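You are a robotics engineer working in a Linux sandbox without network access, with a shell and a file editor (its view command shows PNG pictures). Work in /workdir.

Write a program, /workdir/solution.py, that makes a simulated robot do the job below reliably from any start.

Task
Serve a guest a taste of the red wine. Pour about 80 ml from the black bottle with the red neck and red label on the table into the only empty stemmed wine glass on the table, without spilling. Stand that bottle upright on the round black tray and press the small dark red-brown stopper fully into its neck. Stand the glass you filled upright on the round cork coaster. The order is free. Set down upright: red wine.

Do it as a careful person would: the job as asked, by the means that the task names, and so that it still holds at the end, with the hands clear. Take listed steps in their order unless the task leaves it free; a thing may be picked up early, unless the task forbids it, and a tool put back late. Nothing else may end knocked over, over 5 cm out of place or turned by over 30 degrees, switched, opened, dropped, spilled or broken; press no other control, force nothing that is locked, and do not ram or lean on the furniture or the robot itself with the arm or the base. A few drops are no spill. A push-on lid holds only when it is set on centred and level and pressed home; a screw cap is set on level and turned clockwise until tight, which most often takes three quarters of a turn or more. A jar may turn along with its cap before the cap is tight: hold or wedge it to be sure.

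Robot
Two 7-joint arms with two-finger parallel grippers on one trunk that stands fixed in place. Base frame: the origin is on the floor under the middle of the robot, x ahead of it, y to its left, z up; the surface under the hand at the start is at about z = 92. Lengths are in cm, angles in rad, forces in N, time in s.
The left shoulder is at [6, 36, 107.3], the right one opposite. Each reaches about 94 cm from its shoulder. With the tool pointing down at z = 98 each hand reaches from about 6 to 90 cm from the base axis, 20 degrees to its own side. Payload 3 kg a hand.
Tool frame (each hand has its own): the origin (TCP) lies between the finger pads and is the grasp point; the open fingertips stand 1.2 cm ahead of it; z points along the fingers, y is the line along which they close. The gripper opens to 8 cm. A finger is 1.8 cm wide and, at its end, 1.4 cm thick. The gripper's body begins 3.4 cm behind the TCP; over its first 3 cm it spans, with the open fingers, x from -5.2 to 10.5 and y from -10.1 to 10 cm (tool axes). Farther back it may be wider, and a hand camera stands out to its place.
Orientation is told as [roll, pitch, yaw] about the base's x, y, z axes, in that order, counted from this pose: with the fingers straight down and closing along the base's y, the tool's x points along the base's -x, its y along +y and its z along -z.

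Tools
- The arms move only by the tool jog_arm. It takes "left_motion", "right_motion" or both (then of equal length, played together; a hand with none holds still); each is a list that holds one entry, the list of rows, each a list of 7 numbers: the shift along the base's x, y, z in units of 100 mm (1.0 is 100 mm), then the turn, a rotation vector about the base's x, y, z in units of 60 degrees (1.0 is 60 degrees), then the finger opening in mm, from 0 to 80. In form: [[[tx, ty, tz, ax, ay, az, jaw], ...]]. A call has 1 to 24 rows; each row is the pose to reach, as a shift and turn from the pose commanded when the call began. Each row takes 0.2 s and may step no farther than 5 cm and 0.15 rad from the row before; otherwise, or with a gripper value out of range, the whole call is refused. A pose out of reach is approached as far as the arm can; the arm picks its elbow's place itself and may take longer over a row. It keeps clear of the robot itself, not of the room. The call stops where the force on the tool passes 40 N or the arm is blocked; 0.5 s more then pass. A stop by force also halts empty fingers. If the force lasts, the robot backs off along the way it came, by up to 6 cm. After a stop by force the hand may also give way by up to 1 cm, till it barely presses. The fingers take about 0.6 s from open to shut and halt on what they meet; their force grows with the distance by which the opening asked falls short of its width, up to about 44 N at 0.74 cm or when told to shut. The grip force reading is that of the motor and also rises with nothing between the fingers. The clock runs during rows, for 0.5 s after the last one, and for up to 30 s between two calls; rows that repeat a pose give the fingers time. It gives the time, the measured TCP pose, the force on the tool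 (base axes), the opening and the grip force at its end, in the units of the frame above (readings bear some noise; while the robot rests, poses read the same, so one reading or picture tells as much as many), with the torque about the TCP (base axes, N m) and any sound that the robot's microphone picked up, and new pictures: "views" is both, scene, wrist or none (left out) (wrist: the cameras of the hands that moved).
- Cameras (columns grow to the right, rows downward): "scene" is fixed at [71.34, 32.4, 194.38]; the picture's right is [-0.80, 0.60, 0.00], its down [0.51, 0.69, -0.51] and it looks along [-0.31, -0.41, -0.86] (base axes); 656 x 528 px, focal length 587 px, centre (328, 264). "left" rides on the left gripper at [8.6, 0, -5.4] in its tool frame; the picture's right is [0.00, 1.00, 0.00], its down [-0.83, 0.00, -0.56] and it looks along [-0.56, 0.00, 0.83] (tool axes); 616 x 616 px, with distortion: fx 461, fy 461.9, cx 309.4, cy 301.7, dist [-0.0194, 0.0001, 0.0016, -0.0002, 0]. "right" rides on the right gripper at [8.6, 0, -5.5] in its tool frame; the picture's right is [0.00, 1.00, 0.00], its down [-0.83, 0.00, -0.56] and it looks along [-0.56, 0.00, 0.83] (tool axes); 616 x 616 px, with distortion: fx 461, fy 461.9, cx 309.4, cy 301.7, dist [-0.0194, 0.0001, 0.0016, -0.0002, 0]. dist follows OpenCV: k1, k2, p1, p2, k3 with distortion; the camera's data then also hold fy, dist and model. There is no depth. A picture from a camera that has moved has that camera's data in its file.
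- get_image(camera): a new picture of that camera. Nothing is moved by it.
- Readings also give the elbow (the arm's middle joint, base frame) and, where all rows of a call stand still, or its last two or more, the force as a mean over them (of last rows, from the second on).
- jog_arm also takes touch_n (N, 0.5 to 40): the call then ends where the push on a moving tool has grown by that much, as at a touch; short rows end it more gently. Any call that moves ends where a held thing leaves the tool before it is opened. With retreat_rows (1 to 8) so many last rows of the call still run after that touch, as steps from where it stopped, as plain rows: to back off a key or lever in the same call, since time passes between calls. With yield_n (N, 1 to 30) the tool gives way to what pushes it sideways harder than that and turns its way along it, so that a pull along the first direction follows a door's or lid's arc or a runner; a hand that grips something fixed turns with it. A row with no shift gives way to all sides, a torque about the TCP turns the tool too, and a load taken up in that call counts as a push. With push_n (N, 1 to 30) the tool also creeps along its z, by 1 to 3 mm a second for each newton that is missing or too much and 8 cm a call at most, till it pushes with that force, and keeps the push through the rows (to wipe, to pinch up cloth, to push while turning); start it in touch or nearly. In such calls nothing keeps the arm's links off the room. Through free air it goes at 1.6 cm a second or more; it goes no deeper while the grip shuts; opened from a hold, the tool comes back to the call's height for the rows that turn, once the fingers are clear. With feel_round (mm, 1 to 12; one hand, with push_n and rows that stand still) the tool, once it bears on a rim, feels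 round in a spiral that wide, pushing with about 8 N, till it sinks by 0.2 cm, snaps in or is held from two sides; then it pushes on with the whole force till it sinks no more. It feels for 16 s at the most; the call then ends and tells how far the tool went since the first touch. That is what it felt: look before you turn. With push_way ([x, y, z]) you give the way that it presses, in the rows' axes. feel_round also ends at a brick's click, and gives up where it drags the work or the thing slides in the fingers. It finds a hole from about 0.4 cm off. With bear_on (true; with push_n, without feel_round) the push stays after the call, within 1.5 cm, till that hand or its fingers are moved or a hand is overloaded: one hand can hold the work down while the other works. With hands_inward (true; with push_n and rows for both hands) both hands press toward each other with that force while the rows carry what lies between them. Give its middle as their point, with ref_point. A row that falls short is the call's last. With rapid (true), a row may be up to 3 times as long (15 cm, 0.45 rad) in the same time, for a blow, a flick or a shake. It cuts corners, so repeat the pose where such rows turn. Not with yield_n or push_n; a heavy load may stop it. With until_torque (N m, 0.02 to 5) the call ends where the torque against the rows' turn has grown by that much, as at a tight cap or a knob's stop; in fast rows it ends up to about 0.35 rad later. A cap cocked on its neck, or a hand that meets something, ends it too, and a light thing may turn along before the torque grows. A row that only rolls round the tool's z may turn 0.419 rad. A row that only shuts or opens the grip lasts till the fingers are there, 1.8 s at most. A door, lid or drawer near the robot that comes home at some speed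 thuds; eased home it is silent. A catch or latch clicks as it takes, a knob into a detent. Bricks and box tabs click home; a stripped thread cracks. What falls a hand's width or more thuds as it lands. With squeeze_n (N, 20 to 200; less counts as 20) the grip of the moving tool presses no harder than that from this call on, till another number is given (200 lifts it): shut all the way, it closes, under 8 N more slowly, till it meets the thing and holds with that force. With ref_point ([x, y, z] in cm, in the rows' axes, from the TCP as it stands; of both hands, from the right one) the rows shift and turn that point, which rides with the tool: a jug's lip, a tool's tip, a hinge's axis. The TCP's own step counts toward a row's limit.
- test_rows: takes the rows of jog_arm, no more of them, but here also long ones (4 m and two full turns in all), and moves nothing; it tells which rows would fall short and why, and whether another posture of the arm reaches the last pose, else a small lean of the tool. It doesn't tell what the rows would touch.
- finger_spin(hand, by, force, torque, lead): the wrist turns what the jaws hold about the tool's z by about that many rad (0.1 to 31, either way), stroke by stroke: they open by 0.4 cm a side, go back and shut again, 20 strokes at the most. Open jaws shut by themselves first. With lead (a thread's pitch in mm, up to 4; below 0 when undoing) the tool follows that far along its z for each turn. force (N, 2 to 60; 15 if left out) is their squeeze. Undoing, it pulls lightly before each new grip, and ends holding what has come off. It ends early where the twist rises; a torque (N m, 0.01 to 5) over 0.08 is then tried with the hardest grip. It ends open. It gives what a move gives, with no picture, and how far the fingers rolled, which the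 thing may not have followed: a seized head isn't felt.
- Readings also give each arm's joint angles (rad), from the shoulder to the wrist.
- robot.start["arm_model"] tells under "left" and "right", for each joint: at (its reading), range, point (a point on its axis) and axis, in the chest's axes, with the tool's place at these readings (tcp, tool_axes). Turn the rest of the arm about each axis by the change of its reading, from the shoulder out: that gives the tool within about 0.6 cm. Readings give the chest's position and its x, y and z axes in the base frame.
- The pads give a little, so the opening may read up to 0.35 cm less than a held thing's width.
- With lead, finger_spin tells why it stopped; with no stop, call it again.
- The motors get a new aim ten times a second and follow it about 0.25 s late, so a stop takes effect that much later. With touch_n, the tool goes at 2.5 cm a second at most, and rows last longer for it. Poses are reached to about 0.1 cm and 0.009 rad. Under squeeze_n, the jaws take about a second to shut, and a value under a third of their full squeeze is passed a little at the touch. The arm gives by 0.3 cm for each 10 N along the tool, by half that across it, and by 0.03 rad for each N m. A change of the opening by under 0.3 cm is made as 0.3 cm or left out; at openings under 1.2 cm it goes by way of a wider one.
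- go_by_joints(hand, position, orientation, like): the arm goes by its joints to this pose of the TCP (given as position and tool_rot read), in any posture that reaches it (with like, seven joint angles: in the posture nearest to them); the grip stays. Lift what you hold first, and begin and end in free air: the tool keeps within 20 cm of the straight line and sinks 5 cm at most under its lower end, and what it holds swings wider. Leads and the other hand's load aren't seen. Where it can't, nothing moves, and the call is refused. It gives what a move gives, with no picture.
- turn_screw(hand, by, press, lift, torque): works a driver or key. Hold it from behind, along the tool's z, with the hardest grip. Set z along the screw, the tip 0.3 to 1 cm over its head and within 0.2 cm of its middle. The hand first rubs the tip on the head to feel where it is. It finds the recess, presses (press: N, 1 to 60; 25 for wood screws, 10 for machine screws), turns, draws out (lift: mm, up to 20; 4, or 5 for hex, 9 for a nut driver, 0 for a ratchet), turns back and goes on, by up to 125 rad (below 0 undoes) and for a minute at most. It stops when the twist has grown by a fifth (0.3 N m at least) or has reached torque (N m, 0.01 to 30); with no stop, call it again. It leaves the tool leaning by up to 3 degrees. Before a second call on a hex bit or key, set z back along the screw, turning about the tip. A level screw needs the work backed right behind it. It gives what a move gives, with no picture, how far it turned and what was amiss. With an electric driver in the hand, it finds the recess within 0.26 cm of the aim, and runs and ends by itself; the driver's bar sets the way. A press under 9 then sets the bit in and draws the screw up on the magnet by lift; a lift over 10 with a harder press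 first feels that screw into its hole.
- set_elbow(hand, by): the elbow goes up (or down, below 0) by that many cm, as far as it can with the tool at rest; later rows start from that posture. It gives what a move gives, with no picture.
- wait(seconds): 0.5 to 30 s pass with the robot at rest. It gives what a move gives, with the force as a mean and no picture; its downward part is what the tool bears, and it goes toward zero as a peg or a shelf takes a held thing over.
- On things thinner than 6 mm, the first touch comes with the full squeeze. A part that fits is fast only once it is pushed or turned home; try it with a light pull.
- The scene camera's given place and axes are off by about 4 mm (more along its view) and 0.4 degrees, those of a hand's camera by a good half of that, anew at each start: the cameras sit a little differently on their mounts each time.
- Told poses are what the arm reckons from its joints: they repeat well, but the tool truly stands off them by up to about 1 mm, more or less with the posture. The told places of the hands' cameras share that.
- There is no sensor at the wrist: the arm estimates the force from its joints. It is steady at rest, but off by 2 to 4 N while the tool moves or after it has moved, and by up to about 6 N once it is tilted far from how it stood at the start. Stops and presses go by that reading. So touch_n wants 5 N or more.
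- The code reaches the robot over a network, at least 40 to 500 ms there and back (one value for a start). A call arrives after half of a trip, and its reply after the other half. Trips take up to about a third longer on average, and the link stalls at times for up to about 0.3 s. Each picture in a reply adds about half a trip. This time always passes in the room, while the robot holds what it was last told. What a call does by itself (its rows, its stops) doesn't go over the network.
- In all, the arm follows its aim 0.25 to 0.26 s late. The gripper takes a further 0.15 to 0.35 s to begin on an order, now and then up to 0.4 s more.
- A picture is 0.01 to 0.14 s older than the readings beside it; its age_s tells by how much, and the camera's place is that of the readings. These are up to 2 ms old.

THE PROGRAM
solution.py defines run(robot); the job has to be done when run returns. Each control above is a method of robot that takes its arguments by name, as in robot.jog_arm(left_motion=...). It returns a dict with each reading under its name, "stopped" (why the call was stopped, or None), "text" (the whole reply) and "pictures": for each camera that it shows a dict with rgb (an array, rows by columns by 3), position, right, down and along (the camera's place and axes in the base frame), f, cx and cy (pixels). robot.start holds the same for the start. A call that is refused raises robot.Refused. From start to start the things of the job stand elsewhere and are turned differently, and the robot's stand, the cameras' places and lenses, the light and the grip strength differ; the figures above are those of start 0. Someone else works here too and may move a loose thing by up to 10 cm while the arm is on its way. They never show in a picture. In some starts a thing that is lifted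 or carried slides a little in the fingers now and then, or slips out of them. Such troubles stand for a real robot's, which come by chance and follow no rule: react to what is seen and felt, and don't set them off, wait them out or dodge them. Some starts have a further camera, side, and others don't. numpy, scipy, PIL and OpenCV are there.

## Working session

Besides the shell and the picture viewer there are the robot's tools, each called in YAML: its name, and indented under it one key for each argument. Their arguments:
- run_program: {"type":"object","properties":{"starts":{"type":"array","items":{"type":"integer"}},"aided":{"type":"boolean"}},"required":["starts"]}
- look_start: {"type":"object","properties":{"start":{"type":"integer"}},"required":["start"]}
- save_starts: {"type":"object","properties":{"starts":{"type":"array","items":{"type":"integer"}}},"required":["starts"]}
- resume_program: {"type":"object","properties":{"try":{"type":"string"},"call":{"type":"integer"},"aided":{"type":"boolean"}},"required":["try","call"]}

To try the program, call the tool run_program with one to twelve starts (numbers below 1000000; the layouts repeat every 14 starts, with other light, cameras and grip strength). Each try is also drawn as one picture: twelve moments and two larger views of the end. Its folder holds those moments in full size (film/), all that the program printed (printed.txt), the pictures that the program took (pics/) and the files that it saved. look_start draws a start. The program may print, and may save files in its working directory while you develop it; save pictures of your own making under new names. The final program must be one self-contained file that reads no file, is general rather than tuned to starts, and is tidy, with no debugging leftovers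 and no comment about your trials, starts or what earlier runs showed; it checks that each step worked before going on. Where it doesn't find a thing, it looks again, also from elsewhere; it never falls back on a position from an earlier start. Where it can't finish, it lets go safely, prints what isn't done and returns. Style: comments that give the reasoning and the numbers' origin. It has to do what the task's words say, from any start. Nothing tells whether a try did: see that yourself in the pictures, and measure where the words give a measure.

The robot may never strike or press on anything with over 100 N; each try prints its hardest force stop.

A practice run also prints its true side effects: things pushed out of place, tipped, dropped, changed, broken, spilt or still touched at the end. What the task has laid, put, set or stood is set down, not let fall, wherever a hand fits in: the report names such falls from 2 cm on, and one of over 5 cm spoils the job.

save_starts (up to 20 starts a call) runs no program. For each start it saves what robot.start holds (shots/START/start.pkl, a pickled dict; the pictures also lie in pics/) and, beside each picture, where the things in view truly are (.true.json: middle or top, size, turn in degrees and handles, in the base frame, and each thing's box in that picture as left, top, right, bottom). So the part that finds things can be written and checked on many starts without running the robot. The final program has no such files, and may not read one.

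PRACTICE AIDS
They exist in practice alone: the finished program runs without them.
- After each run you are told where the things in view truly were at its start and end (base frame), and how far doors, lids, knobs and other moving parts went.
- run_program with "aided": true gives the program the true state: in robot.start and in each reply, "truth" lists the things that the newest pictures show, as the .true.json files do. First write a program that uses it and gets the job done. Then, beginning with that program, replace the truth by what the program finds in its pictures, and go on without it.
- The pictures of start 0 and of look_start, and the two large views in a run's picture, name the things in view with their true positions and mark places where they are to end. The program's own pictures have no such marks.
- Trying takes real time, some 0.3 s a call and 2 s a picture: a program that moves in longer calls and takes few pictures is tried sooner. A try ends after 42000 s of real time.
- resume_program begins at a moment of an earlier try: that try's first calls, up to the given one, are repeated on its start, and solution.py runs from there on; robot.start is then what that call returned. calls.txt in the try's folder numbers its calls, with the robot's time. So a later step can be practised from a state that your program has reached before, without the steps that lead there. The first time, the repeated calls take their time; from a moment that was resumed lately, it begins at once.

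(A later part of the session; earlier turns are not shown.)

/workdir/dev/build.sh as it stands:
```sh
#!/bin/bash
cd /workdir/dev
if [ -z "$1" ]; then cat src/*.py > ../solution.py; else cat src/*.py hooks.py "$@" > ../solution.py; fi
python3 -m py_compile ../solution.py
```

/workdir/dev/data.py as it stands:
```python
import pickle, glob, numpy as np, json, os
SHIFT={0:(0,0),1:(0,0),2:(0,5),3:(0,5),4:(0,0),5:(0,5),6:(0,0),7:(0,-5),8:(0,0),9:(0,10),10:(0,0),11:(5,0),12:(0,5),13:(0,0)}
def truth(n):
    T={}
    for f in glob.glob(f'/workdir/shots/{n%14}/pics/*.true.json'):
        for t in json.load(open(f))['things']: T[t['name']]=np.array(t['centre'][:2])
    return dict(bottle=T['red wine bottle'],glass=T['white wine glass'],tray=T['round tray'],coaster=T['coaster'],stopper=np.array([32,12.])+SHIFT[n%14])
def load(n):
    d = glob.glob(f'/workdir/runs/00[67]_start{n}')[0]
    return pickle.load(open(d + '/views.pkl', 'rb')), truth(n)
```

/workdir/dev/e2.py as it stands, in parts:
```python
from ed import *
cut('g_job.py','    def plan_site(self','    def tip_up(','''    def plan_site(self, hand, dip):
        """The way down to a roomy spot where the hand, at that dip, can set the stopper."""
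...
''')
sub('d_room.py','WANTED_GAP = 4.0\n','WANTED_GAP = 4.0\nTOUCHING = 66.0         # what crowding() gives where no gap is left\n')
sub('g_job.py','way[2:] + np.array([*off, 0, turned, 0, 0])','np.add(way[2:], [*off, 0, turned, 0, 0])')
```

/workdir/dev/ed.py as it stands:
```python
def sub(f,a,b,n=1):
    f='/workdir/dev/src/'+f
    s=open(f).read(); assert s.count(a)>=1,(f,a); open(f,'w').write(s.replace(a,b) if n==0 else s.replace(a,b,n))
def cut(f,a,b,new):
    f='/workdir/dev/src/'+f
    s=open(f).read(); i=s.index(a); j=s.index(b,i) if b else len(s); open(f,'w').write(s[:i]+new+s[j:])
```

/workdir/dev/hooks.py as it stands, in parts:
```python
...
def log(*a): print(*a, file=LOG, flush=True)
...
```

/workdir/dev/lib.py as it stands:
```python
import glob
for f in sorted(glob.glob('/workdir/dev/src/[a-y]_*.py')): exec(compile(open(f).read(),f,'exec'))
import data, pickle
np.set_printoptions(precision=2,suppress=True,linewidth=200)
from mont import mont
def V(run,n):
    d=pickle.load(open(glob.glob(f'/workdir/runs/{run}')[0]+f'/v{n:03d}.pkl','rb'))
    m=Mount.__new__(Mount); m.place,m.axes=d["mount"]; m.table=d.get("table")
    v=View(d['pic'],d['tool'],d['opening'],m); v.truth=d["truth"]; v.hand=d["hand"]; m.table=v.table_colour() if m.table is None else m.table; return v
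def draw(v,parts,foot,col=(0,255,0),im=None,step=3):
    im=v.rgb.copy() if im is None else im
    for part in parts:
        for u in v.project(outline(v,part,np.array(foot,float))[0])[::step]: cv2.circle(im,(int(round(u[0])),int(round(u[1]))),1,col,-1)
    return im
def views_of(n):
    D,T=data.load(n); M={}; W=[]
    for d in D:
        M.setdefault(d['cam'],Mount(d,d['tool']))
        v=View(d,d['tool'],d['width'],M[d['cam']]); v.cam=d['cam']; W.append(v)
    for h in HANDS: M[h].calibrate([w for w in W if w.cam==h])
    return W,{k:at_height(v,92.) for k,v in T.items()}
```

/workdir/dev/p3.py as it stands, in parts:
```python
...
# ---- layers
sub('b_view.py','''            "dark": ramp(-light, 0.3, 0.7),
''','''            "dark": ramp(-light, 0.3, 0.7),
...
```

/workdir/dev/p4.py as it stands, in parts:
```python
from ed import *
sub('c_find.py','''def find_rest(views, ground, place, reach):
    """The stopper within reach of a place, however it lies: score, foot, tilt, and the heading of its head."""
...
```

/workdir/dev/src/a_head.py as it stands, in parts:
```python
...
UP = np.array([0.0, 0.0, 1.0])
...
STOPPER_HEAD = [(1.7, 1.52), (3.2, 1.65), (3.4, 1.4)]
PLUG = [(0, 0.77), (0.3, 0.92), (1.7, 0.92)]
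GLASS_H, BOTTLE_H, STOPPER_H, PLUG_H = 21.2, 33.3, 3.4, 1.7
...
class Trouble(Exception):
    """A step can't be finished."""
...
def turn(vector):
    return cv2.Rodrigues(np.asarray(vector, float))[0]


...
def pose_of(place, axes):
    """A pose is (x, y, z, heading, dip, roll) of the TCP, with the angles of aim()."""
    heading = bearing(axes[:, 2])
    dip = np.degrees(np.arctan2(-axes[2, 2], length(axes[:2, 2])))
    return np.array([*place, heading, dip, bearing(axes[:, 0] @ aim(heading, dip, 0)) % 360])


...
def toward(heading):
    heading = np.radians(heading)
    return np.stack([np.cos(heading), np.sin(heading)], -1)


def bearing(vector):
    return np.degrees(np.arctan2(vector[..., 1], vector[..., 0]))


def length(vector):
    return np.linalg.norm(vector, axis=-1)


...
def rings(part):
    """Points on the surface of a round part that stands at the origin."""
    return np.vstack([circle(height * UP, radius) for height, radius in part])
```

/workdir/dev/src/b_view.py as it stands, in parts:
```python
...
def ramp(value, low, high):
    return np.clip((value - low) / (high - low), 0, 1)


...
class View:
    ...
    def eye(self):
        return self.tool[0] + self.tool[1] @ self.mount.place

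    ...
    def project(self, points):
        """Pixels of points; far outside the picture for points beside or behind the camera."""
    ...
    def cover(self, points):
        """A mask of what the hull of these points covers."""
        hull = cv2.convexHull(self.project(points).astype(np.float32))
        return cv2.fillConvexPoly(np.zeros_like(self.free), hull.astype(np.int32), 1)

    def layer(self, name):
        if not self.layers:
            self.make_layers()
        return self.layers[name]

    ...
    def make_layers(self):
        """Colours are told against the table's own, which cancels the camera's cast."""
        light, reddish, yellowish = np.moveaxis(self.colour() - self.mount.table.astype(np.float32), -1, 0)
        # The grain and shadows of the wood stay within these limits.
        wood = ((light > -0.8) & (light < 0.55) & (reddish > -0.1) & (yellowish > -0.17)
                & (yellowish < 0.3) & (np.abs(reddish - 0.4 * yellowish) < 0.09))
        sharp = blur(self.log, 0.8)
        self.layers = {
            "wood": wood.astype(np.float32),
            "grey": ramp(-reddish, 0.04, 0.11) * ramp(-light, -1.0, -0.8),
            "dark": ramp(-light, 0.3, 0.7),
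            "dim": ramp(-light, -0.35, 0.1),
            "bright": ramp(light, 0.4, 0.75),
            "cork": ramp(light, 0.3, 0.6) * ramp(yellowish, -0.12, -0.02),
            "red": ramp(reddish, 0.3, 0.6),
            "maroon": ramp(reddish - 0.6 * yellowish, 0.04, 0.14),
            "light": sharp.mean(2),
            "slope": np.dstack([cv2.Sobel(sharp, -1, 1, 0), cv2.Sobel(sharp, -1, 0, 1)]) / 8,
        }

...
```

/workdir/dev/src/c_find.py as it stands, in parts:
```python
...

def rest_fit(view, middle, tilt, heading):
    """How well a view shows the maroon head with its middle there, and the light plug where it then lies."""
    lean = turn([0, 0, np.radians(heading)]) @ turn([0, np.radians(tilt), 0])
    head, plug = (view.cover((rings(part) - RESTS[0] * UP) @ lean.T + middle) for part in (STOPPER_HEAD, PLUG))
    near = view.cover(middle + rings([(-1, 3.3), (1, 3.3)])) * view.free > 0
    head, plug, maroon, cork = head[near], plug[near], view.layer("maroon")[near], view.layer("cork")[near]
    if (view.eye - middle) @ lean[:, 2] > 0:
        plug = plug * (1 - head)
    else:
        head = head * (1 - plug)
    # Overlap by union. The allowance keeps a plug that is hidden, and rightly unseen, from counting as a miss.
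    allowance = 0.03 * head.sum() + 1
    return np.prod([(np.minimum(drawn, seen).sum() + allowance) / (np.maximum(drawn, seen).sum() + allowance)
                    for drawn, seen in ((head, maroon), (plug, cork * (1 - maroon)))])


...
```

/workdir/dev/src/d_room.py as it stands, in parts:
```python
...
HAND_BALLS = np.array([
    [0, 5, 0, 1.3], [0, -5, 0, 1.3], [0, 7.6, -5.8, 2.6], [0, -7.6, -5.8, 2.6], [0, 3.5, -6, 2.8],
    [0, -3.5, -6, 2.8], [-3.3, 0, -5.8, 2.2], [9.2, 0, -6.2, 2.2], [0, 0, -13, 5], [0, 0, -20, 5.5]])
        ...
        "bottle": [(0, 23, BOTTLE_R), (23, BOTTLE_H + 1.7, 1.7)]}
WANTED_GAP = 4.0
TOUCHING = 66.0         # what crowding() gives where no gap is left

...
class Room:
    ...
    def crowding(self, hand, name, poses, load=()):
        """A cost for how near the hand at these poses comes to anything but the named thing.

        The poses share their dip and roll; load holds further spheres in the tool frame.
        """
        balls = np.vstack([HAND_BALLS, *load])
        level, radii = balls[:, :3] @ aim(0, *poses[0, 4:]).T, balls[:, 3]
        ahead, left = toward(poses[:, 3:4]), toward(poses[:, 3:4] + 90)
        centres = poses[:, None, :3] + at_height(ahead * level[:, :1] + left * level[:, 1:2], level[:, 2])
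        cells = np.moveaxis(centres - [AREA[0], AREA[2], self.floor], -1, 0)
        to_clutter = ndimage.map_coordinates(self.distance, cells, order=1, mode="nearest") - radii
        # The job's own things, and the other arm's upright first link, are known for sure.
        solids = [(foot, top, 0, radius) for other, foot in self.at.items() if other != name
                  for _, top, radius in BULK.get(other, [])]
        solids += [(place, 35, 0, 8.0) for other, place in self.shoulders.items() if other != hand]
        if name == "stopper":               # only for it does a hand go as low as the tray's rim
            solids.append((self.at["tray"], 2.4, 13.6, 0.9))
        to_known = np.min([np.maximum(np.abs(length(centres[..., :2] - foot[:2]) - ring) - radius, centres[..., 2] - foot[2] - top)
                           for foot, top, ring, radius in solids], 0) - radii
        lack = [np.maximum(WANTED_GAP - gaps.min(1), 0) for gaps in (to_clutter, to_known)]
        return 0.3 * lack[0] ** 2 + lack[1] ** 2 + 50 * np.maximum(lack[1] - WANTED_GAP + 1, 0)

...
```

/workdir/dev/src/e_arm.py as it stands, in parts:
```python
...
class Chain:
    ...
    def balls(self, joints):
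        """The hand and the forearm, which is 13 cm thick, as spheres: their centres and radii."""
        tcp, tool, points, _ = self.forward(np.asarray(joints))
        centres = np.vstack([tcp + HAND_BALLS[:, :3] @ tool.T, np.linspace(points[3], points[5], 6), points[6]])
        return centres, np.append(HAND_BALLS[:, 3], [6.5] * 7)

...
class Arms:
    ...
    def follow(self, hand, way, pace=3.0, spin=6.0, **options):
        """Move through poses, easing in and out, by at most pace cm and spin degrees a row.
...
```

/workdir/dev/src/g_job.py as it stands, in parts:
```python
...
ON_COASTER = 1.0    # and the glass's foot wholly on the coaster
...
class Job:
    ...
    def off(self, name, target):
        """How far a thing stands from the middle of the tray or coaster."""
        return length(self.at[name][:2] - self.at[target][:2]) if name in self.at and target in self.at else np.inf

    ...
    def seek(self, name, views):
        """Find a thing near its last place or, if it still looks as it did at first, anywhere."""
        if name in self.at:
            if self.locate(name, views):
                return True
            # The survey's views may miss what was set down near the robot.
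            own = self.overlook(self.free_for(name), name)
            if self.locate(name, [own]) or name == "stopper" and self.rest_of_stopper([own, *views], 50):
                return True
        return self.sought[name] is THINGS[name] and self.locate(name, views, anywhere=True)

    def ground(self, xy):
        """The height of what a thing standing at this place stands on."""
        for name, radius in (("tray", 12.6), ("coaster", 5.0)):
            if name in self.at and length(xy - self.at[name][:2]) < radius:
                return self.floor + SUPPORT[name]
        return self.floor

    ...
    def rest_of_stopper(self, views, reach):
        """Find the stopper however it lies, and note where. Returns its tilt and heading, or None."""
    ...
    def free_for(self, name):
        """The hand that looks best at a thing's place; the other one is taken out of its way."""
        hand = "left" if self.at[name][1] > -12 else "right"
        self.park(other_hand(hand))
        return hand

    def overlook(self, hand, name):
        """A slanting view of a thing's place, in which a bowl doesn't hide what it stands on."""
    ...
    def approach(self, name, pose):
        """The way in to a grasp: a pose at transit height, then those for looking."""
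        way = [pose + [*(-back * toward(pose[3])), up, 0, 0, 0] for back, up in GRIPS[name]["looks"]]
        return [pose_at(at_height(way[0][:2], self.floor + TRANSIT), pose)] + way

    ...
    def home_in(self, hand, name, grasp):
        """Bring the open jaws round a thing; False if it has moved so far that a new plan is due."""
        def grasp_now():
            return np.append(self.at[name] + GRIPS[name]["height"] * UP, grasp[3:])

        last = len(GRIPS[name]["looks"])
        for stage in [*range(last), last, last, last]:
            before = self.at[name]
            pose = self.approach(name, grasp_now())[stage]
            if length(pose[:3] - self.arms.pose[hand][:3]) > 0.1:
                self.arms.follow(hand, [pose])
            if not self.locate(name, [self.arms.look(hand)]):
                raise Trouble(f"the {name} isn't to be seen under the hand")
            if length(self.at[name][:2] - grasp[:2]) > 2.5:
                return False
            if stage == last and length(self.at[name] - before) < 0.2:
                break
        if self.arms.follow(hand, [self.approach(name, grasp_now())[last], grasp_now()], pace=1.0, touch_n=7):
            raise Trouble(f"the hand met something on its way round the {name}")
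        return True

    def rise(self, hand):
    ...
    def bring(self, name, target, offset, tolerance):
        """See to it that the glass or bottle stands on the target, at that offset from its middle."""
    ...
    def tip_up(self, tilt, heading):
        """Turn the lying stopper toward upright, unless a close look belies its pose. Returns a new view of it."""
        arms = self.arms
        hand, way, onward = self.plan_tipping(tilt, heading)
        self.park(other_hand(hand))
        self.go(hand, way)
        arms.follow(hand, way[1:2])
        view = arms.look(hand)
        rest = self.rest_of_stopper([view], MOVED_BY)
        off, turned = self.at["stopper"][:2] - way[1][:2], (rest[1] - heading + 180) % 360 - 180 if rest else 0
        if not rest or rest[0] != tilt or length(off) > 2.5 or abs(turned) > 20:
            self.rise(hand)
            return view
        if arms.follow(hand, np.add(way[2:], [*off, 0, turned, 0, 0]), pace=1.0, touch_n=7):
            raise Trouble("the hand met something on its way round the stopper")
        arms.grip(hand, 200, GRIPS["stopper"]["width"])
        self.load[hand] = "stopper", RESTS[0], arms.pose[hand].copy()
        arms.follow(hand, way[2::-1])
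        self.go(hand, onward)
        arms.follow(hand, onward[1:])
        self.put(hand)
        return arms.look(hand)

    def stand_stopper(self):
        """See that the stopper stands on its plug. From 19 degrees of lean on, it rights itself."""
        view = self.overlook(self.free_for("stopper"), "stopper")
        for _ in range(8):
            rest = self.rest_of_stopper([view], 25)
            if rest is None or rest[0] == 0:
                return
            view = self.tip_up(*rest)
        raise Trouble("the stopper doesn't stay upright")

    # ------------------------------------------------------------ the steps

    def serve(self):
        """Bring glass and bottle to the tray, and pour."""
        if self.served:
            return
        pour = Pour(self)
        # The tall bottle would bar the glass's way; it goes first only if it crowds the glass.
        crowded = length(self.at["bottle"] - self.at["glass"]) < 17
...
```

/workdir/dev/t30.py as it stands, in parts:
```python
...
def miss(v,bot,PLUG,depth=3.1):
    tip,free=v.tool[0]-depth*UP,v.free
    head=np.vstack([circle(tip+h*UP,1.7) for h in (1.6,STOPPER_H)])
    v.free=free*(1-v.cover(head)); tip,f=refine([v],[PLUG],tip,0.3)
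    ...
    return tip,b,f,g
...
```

```bash
cd /workdir/dev; sed -n 99,112p ../runs/020_start4/log.txt | cut -c1-220; sed -n 70,83p ../runs/020_start9/log.txt | cut -c1-220; cat mont.py; cat > t54.py <<'E'
from lib import *
C=[('020_start0',29,(40.94,5.91,92.4)),('020_start1',28,(36.5,7.3,92)),('020_start1',43,(43.6,2.4,92.4)),('020_start1',51,(43.6,2.4,92.4)),('020_start12',29,(44,6.9,92.4)),('020_start4',28,(28.3,14,92)),('020_start4',29,(28.3,14,92)),('020_start4',35,(43,13.2,92.4)),('020_start7',28,(46.4,14.5,92)),('020_start7',31,(46.4,14.5,92)),('020_start7',41,(46.4,14.5,92)),('020_start9',43,(50,23.1,92.4))]
ims=[]
for r,n,p in C:
    v=V(r,n); u=v.project(np.array(p)+[0,0,1.7]); print(r,n,u,v.truth.get('stopper'), pose_of(*v.tool))
    u=np.clip(u,50,565).astype(int)
    crop=lambda im: cv2.resize(im[u[1]-50:u[1]+50,u[0]-50:u[0]+50],None,fx=2.5,fy=2.5,interpolation=cv2.INTER_CUBIC)
    lay=(np.dstack([v.layer('maroon'),v.layer('cork'),v.layer('bright')*0])*255).astype(np.uint8)
    ims.append(np.hstack([crop(v.rgb),crop(lay)]))
im=np.vstack([np.hstack(ims[i:i+3]) for i in range(0,12,3)])
cv2.imwrite('o.png',im[...,::-1])
E
python3 t54.py
```

```text
 231.0 jog_ l [27.7  14.25 94.81] q[ 0.7 -0.5  0.   2.9  0.1  0.9  0.2] F[-2. -0.  2.] w3.04 {'squeeze_n': 200}   
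 232.4 jog_ l [ 27.63  14.3  101.85] q[ 0.8 -0.6  0.   2.8  0.1  1.2  0.2] F[-3. -0. -2.] w3.04    
 235.1 jog_ l [ 46.39   9.17 105.  ] q[ 0.7 -0.1 -0.1  2.2  0.   1.2  0.1] F[-6.  0.  1.] w3.04    
 237.0 jog_ l [ 46.36   9.09 105.03] q[ 0.6  0.3 -0.1  1.7  0.3  1.9 -0.1] F[-3. -0.  3.] w3.04    
 239.0 jog_ l [ 46.35   9.17 105.01] q[ 0.6  0.3 -0.1  1.7  0.3  1.9 -0.1] F[-2. -0.  3.] w8.01    [('heard', 'thud')]
 243.6 jog_ l [ 46.36   9.1  104.97] q[ 0.6 -0.1 -0.1  2.2  0.   1.2  0.1] F[-2. -1.  2.] w8.01    
KNOCKED
STEP let_go 243.6 wall 04:16:24
 244.6 jog_ r [ 24.8  -71.31 138.  ] q[-1.  -0.7 -0.1  2.1 -0.1  1.2 -3.1] F[ 0. -1.  0.] w7.99    
 245.7 jog_ l [ 46.34   9.11 104.98] q[ 0.6 -0.1 -0.1  2.2  0.   1.2  0.1] F[-3. -0.  2.] w8.01    
 248.7 jog_ l [ 46.33   9.16 138.01] q[ 0.6  0.1 -0.   1.1  0.   2.1  0.1] F[-2. -1. -0.] w8.01    
 251.3 swing2 l ok [ 42.38  28.77 142.     0.    90.    78.67] q[ 0.3 -0.4 -0.1  1.5 -0.   2.  -1.1] like[ 0.3 -0.4 -0.1  1.5 -0.   2.  -1.1]
   v035 rest [ 42.95  13.19  92.4   90.   100.  ] score 0.226 NOT FOUND true [28.6 13.4 90.7 67. ]
STEP let_go 252.4 wall 04:17:21
 174.5 jog_ l [32.05 21.99 94.83] q[ 0.5 -0.5  0.   2.9  0.   0.9 -0. ] F[-1.  0.  0.] w3.18 {'squeeze_n': 200}   
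 176.1 jog_ l [ 31.93  22.06 101.72] q[ 0.5 -0.6  0.   2.8  0.   1.2 -0. ] F[-0.  0. -1.] w3.18    
 178.7 jog_ l [ 49.03  20.59 104.4 ] q[ 0.4 -0.1 -0.   2.3 -0.   1.2 -0.1] F[-1.  3. -0.] w3.18    
 180.7 jog_ l [ 48.98  20.58 104.4 ] q[ 0.4 -0.   0.1  2.2 -0.4  1.4  0.2] F[ 0.  1. -1.] w3.18    
 182.6 jog_ l [ 49.01  20.6  104.4 ] q[ 0.4 -0.   0.1  2.2 -0.4  1.4  0.2] F[ 1.  2. -1.] w8.0    
 187.4 jog_ l [ 49.02  20.62 104.42] q[ 0.4 -0.1 -0.   2.3 -0.   1.2 -0.1] F[-2.  2.  0.] w8.0    
KNOCKED
STEP let_go 187.4 wall 04:13:15
 188.5 jog_ r [ 24.77 -71.35 138.  ] q[-1.  -0.7 -0.1  2.1 -0.1  1.2 -3.1] F[-0.  0. -1.] w8.0    
 189.7 jog_ l [ 49.03  20.62 104.42] q[ 0.4 -0.1 -0.   2.3 -0.   1.2 -0.1] F[-2.  2.  0.] w8.0    
 192.9 jog_ l [ 48.93  20.6  138.03] q[ 0.4 -0.   0.   1.3 -0.   2.1 -0.1] F[ 0.  1. -0.] w8.0    
 195.3 swing2 l ok [ 40.44  38.69 142.     0.    90.    64.71] q[-0.  -0.4 -0.   1.6 -0.   2.  -1.2] like[-0.  -0.4 -0.   1.6 -0.   2.  -1.2]
   v028 rest [ 64.47   9.12  92.    67.   120.  ] score 0.391 NOT FOUND true [32. 22. 92.  0.]
 200.5 swing2 l ok [ 48.99  20.61 138.    -4.71  70.   360.  ] q[ 0.4 -0.4 -0.   1.8 -0.1  1.4  0.3] like[ 0.4 -0.4 -0.   1.8 -0.1  1.4  0.3]
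import sys,pickle,glob,cv2,numpy as np
def load(f):
    return pickle.load(open(f,'rb'))['rgb'] if f.endswith('.pkl') else cv2.imread(f)[...,::-1]
def mont(ims,cols=3,scale=1.0,out='/workdir/dev/o.png'):
    h=max(i.shape[0] for i in ims); w=max(i.shape[1] for i in ims)
    rows=(len(ims)+cols-1)//cols
    W=np.zeros((rows*h,cols*w,3),np.uint8)
    for k,i in enumerate(ims): W[(k//cols)*h:(k//cols)*h+i.shape[0],(k%cols)*w:(k%cols)*w+i.shape[1]]=i if i.ndim==3 else i[...,None]
    if scale!=1: W=cv2.resize(W,None,fx=scale,fy=scale,interpolation=cv2.INTER_AREA if scale<1 else cv2.INTER_CUBIC)
    cv2.imwrite(out,W[...,::-1])
if __name__=='__main__':
    cols=int(sys.argv[1]); sc=float(sys.argv[2]); rot=sys.argv[3]=='r'
    ims=[load(f) for f in sys.argv[4:]]
    mont([np.ascontiguousarray(i[::-1,::-1]) if rot else i for i in ims],cols,sc)
020_start0 29 [308.01 229.19] [32. 12. 92.  0.] [ 40.63  22.6  142.03 125.11  89.79 213.69]
020_start1 28 [348.66 255.57] [32. 12. 92.  0.] [  32.3    28.42  141.99 -118.75   89.74  333.44]
020_start1 43 [325.44 276.06] [32. 12. 92.  0.] [ 39.68  25.85 142.04   0.    90.    85.43]
020_start1 51 [313.21 254.26] [ 43.6   2.4  92.4 180. ] [ 42.08  22.8  142.03 -41.97  89.84  45.  ]
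020_start12 29 [325.8  281.83] [32. 17. 92.  0.] [  37.68   30.65  142.03 -170.62   89.89  270.  ]
020_start4 28 [302.93 245.26] [32. 12. 92.  0.] [ 29.08  32.96 142.     0.16  89.89  90.  ]
020_start4 29 [308.9  307.82] [28.6 13.4 90.7 67. ] [ 28.34  14.19 105.75 130.54  75.1  180.43]
020_start4 35 [290.3  221.24] [28.6 13.4 90.7 67. ] [ 42.41  28.75 141.96   0.    90.    78.61]
020_start7 28 [355.37 205.24] [32.  7. 92.  0.] [ 39.04  27.31 142.01  50.89  89.84 135.  ]
020_start7 31 [309.33 175.  ] [ 46.4  14.5  92.  180. ] [ 45.94  14.56 114.8  151.12  89.89 180.  ]
020_start7 41 [303.45 248.68] [ 46.4  14.5  92.  180. ] [ 41.04  33.57 141.96 -39.25  89.79  33.69]
020_start9 43 [302.17 257.83] [50.  23.1 92.  90. ] [ 40.    41.78 142.   -59.47  89.77 360.  ]
```

View /workdir/dev/o.png

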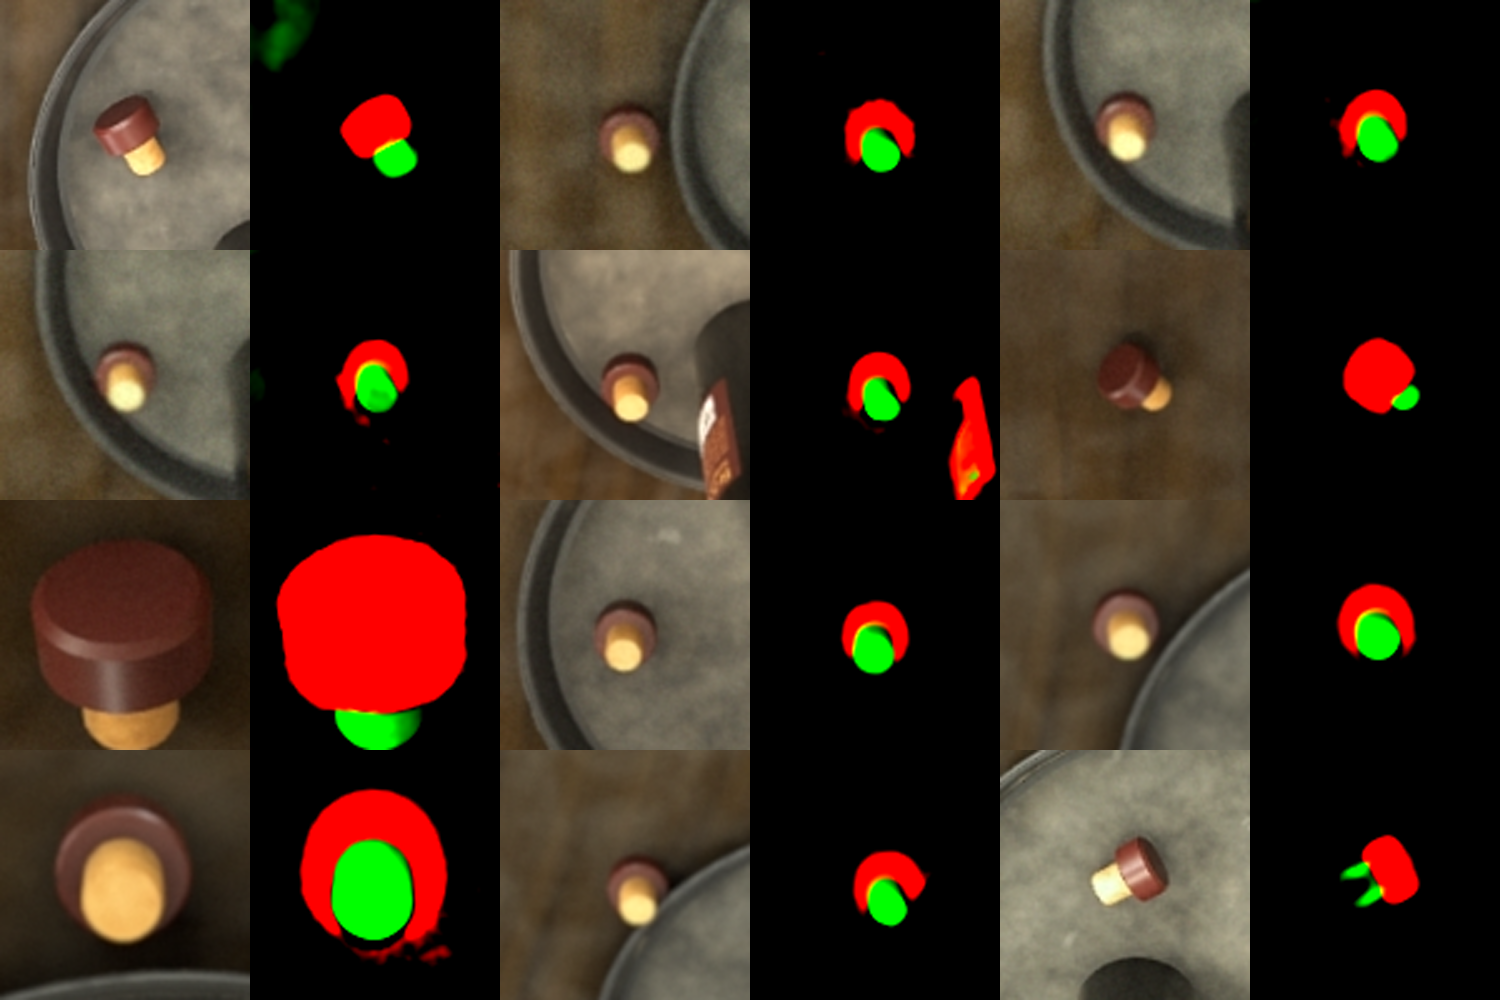

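```bash
cd /workdir/dev; cat > e3.py <<'E'
from ed import *
cut('c_find.py','def rest_fit(',None,'''def rest_fit(view, pixel, ground, tilt, heading):
    """How well the stopper, resting thus, explains the maroon patch at a pixel and the light plug
    beside it. Returns that and the stopper's foot."""
    lean = turn([0, 0, np.radians(heading)]) @ turn([0, np.radians(tilt), 0])
    aimed = pixel
    for _ in range(2):      # the plug hides part of the head, so the drawing's own patch corrects the aim
        ray = view.ray(aimed)
        middle = view.eye + ray * (ground + RESTS[tilt] - view.eye[2]) / ray[2]
        head, plug = (view.cover((rings(part) - RESTS[0] * UP) @ lean.T + middle) for part in (STOPPER_HEAD, PLUG))
        near = np.nonzero(view.cover(middle + rings([(-1, 3.3), (1, 3.3)])) * view.free)
        head, plug = head[near], plug[near]
        head, plug = (head, plug * (1 - head)) if ray @ lean[:, 2] < 0 else (head * (1 - plug), plug)
        aimed = 2 * pixel - np.array(near[::-1]) @ head / max(head.sum(), 1)
    maroon, cork = view.layer("maroon")[near], view.layer("cork")[near]
    # Overlap by union. The allowance keeps a plug that is hidden, and rightly unseen, from counting as a miss.
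    allowance = 0.03 * head.sum() + 1
    overlaps = [(np.minimum(drawn, seen).sum() + allowance) / (np.maximum(drawn, seen).sum() + allowance)
                for drawn, seen in ((head, maroon), (plug, cork * (1 - maroon)))]
    return np.prod(overlaps) * head.any(), middle - RESTS[tilt] * UP


def find_rest(views, ground, place, reach, bottle):
    """The stopper within reach of a place, however it lies: score, foot, tilt, and the heading of its head."""
    found = [(0.0, place, 0, 0)]
    for view in views:
        red_bottle = view.cover(bottle + rings([(0, 4.3), (23, 4.3), (BOTTLE_H + 1, 2.2)]))
        patches = (view.layer("maroon") * view.free * (1 - red_bottle) > 0.5).astype(np.uint8)
        stats, centres = cv2.connectedComponentsWithStats(patches)[2:]
        for area, pixel in zip(stats[1:, cv2.CC_STAT_AREA], centres[1:]):
            ray = view.ray(pixel)
            depth = (view.eye[2] - place[2] - 1.7) / max(-ray[2], 0.01)
            xy = (view.eye + depth * ray)[:2]
            # The head covers 4 to 12 square cm, by the side that it shows; blur adds to that.
            if length(xy - place[:2]) < reach and 3 < area * depth ** 2 / view.focal.prod() < 20:
                found += [(*rest_fit(view, pixel, ground(xy), tilt, heading), tilt, heading)
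                          for tilt in RESTS for heading in range(0, 360 if tilt % 180 else 1, 10)]
    return max(found, key=lambda item: item[0])
''')
sub('b_view.py','''"cork": ramp(light, 0.3, 0.6) * ramp(yellowish, -0.12, -0.02),''','''"cork": ramp(light, 0.3, 0.6) * np.maximum(ramp(yellowish, -0.12, -0.02), self.rgb[..., 0] > 245),''')
E
python3 e3.py; cat > t55.py <<'E'
from lib import *
import re,time
for d in sorted(glob.glob('/workdir/runs/020_*')):
    seen=set()
    for l in open(d+'/log.txt'):
        m=re.match(r'\s+v(\d+) rest \[\s*([-\d.]+)\s+([-\d.]+)\s+([-\d.]+)',l)
        if not m or m[1] in seen: continue
        seen.add(m[1])
        if len(seen)>7: break
        v=V(d.split('/')[-1],int(m[1])); p=np.array([float(m[k]) for k in (2,3,4)]); T=v.truth
        g=lambda xy: 92.4 if length(xy-T['tray'][:2])<12.6 else 92.
        t=time.process_time(); s,f,ti,h=find_rest([v],g,p,25,T['tray'][:3]*[1,1,0]+[-1,-6,92.4])
        print(d[-7:],m[1],'%.2f'%s,f,ti,h,'| was',l.split('score')[1].strip(),'%.1fs'%(time.process_time()-t))
E
python3 t55.py
```

```text
_start0 025 0.67 [32.18 12.18 92.  ] 0 0 | was 0.698  true [32. 12. 92.  0.] 0.3s
_start0 029 0.71 [40.97  5.87 92.4 ] 90 120 | was 0.702  true [32. 12. 92.  0.] 0.3s
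_start0 036 0.72 [41.04  5.82 92.4 ] 90 120 | was 0.704  true [32. 12. 92.  0.] 0.3s
_start0 043 0.70 [41.06  5.86 92.4 ] 90 120 | was 0.698  true [32. 12. 92.  0.] 0.4s
_start0 050 0.69 [41.06  5.82 92.4 ] 90 120 | was 0.698  true [32. 12. 92.  0.] 0.3s
_start0 057 0.70 [40.99  5.83 92.4 ] 90 120 | was 0.722  true [32. 12. 92.  0.] 0.3s
_start0 065 0.68 [41.03  5.83 92.4 ] 90 120 | was 0.692  true [32. 12. 92.  0.] 0.3s
_start1 024 0.68 [32.06 11.71 92.  ] 0 0 | was 0.618  true [32. 12. 92.  0.] 0.3s
_start1 028 0.64 [36.69  6.24 92.  ] 180 0 | was 0.259 NOT FOUND true [32. 12. 92.  0.] 0.3s
_start1 038 0.61 [36.66  6.26 92.  ] 180 0 | was 0.259 NOT FOUND true [32. 12. 92.  0.] 0.3s
_start1 043 0.50 [43.4   1.83 92.4 ] 180 0 | was 0.248 NOT FOUND true [32. 12. 92.  0.] 0.4s
_start1 051 0.48 [43.44  1.86 92.4 ] 180 0 | was 0.265 NOT FOUND true [ 43.6   2.4  92.4 180. ] 0.3s
_start1 058 0.47 [43.42  1.83 92.4 ] 180 0 | was 0.246 NOT FOUND true [ 43.6   2.4  92.4 180. ] 0.3s
_start1 065 0.53 [43.46  1.9  92.4 ] 180 0 | was 0.240 NOT FOUND true [ 43.6   2.4  92.4 180. ] 0.3s
start12 025 0.68 [32.12 17.1  92.  ] 0 0 | was 0.655  true [32. 17. 92.  0.] 0.3s
start12 029 0.59 [44.28  5.8  92.4 ] 180 0 | was 0.258 NOT FOUND true [32. 17. 92.  0.] 0.7s
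start12 036 0.58 [44.34  5.87 92.4 ] 180 0 | was 0.222 NOT FOUND true [32. 17. 92.  0.] 0.6s
start12 043 0.59 [44.36  5.74 92.4 ] 180 0 | was 0.234 NOT FOUND true [32. 17. 92.  0.] 0.6s
start12 051 0.61 [44.25  5.8  92.4 ] 180 0 | was 0.237 NOT FOUND true [32. 17. 92.  0.] 0.7s
start12 057 0.56 [44.21  5.78 92.4 ] 180 0 | was 0.218 NOT FOUND true [32. 17. 92.  0.] 0.7s
start12 064 0.62 [44.25  5.87 92.4 ] 180 0 | was 0.242 NOT FOUND true [32. 17. 92.  0.] 0.7s
_start4 024 0.68 [32.32 12.01 92.  ] 0 0 | was 0.747  true [32. 12. 92.  0.] 0.3s
_start4 028 0.68 [28.3  14.08 92.  ] 67 130 | was 0.651  true [32. 12. 92.  0.] 0.3s
_start4 029 0.00 [28.26 14.16 92.  ] 0 0 | was 0.000 NOT FOUND true [28.6 13.4 90.7 67. ] 0.0s
_start4 035 0.72 [43.13 12.23 92.4 ] 180 0 | was 0.226 NOT FOUND true [28.6 13.4 90.7 67. ] 0.3s
_start5 024 0.78 [31.81 16.99 92.  ] 0 0 | was 0.688  true [32. 17. 92.  0.] 0.3s
_start5 028 0.00 [38.49 19.07 92.  ] 0 0 | was 0.000 NOT FOUND true [32. 17. 92.  0.] 0.0s
_start5 035 0.00 [53.19 64.03 92.  ] 0 0 | was 0.450  true [32. 17. 92.  0.] 0.0s
_start5 036 0.06 [51.67 63.45 92.  ] 180 0 | was 0.077 NOT FOUND true [32. 17. 92.  0.] 0.3s
_start5 043 0.44 [88.47 84.56 92.  ] 90 210 | was 0.434 NOT FOUND true [32. 17. 92.  0.] 0.6s
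_start5 049 0.45 [86.75 84.42 92.  ] 67 190 | was 0.434 NOT FOUND true [32. 17. 92.  0.] 0.3s
_start5 055 0.41 [87.97 84.48 92.  ] 67 190 | was 0.403 NOT FOUND true [32. 17. 92.  0.] 0.8s
_start7 024 0.73 [32.01  6.94 92.  ] 0 0 | was 0.698  true [32.  7. 92.  0.] 0.3s
_start7 028 0.61 [46.57 14.23 92.  ] 180 0 | was 0.265 NOT FOUND true [32.  7. 92.  0.] 0.3s
_start7 041 0.62 [47.27 13.72 92.  ] 180 0 | was 0.298 NOT FOUND true [ 46.4  14.5  92.  180. ] 0.3s
_start7 051 0.63 [47.28 13.64 92.  ] 180 0 | was 0.307 NOT FOUND true [ 47.3  13.8  92.  180. ] 0.3s
_start7 062 0.62 [48.29 13.43 92.  ] 180 0 | was 0.275 NOT FOUND true [ 47.3  13.8  92.  180. ] 0.3s
_start7 073 0.58 [48.21 13.4  92.  ] 180 0 | was 0.321 NOT FOUND true [ 47.3  13.8  92.  180. ] 0.3s
_start7 078 0.57 [48.84 13.61 92.  ] 180 0 | was 0.248 NOT FOUND true [ 47.3  13.8  92.  180. ] 0.3s
_start9 024 0.74 [32.05 22.21 92.  ] 0 0 | was 0.851  true [32. 22. 92.  0.] 0.3s
_start9 028 0.37 [63.82  9.42 92.  ] 67 140 | was 0.391 NOT FOUND true [32. 22. 92.  0.] 0.6s
_start9 043 0.64 [50.54 23.92 92.4 ] 90 60 | was 0.303 NOT FOUND true [50.  23.1 92.  90. ] 0.8s
```

```bash
cd /workdir/dev; cat > e4.py <<'E'
from ed import *
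sub('b_view.py','''        """A mask of what the hull of these points covers."""
        hull = cv2.convexHull(self.project(points).astype(np.float32))
        return cv2.fillConvexPoly(np.zeros_like(self.free), hull.astype(np.int32), 1)
''','''        """A mask of what the hull of these points covers, as far as they lie before the camera."""
        mask, points = np.zeros_like(self.free), points[(points - self.eye) @ self.axes[2] > 0]
        if len(points):
            cv2.fillConvexPoly(mask, cv2.convexHull(self.project(points).astype(np.float32)).astype(np.int32), 1)
        return mask
''')
sub('d_room.py','''        balls = np.vstack([HAND_BALLS, *load])
''','''        balls = np.vstack([HAND_BALLS, *load])
        if name == "stopper":
            balls[:2, 1] *= STOPPER_JAW / 80
''')
sub('d_room.py','''WANTED_GAP = 4.0
''','''STOPPER_JAW = 55        # mm; no wider, so that the fingers fit in beside the tray's rim
WANTED_GAP = 4.0
''')
sub('g_job.py','''        if self.arms.follow(hand, [self.approach(name, grasp_now())[last], grasp_now()], pace=1.0, touch_n=7):
            raise Trouble(f"the hand met something on its way round the {name}")
        return True
''','''        self.close_in(hand, name, [self.approach(name, grasp_now())[last], grasp_now()])
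        return True

    def close_in(self, hand, name, way):
        """The last, slow part of the way to a grasp."""
        self.arms.jaw[hand] = STOPPER_JAW if name == "stopper" else 80
        if self.arms.follow(hand, way, pace=1.0, touch_n=7):
            raise Trouble(f"the hand met something on its way round the {name}")
''')
sub('g_job.py','''        if arms.follow(hand, np.add(way[2:], [*off, 0, turned, 0, 0]), pace=1.0, touch_n=7):
            raise Trouble("the hand met something on its way round the stopper")
''','''        self.close_in(hand, "stopper", np.add(way[2:], [*off, 0, turned, 0, 0]))
''')
sub('g_job.py','self.rest_of_stopper([own, *views], 50)','self.rest_of_stopper([own, *views], 40)')
cut('g_job.py','    def stand_stopper(','    # ------------------------------------------------------------ the steps','''    def stand_stopper(self):
        """See that the stopper stands on its plug, with room for a hand. From 19 degrees of lean on, it rights itself."""
        rest = self.rest_of_stopper([self.overlook(self.free_for("stopper"), "stopper")], 25)
        if self.off("stopper", "tray") < 13:        # it has fallen on the tray, between bottle and glass
            away = self.at["tray"][:2] - self.at["stopper"][:2]
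            self.bring("glass", "coaster", np.zeros(2), ON_COASTER)
            self.bring("bottle", "tray", 7 * toward(bearing(away)), 1.2)
        for _ in range(8):
            if rest is None or rest[0] == 0:
                return
            rest = self.rest_of_stopper([self.tip_up(*rest)], 25)
        raise Trouble("the stopper doesn't stay upright")

''')
E
python3 e4.py; python3 t55.py | grep start4; sed -n '/def release/,/break/p' src/e_arm.py
```

```text
_start4 024 0.68 [32.32 12.01 92.  ] 0 0 | was 0.747  true [32. 12. 92.  0.] 0.3s
_start4 028 0.68 [28.3  14.08 92.  ] 67 130 | was 0.651  true [32. 12. 92.  0.] 0.3s
_start4 029 0.73 [28.17 14.04 92.  ] 67 130 | was 0.000 NOT FOUND true [28.6 13.4 90.7 67. ] 0.4s
_start4 035 0.72 [43.13 12.23 92.4 ] 180 0 | was 0.226 NOT FOUND true [28.6 13.4 90.7 67. ] 0.3s
    def release(self, hand):
        self.jaw[hand], self.held[hand] = 80, None
        for _ in range(3):
            self.stand(hand, 2)
            if self.opening(hand) > 7.85:
                break
```

```bash
cd /workdir/dev; ./build.sh /dev/null; cp -r src src_021
```

```text
(no output)
```

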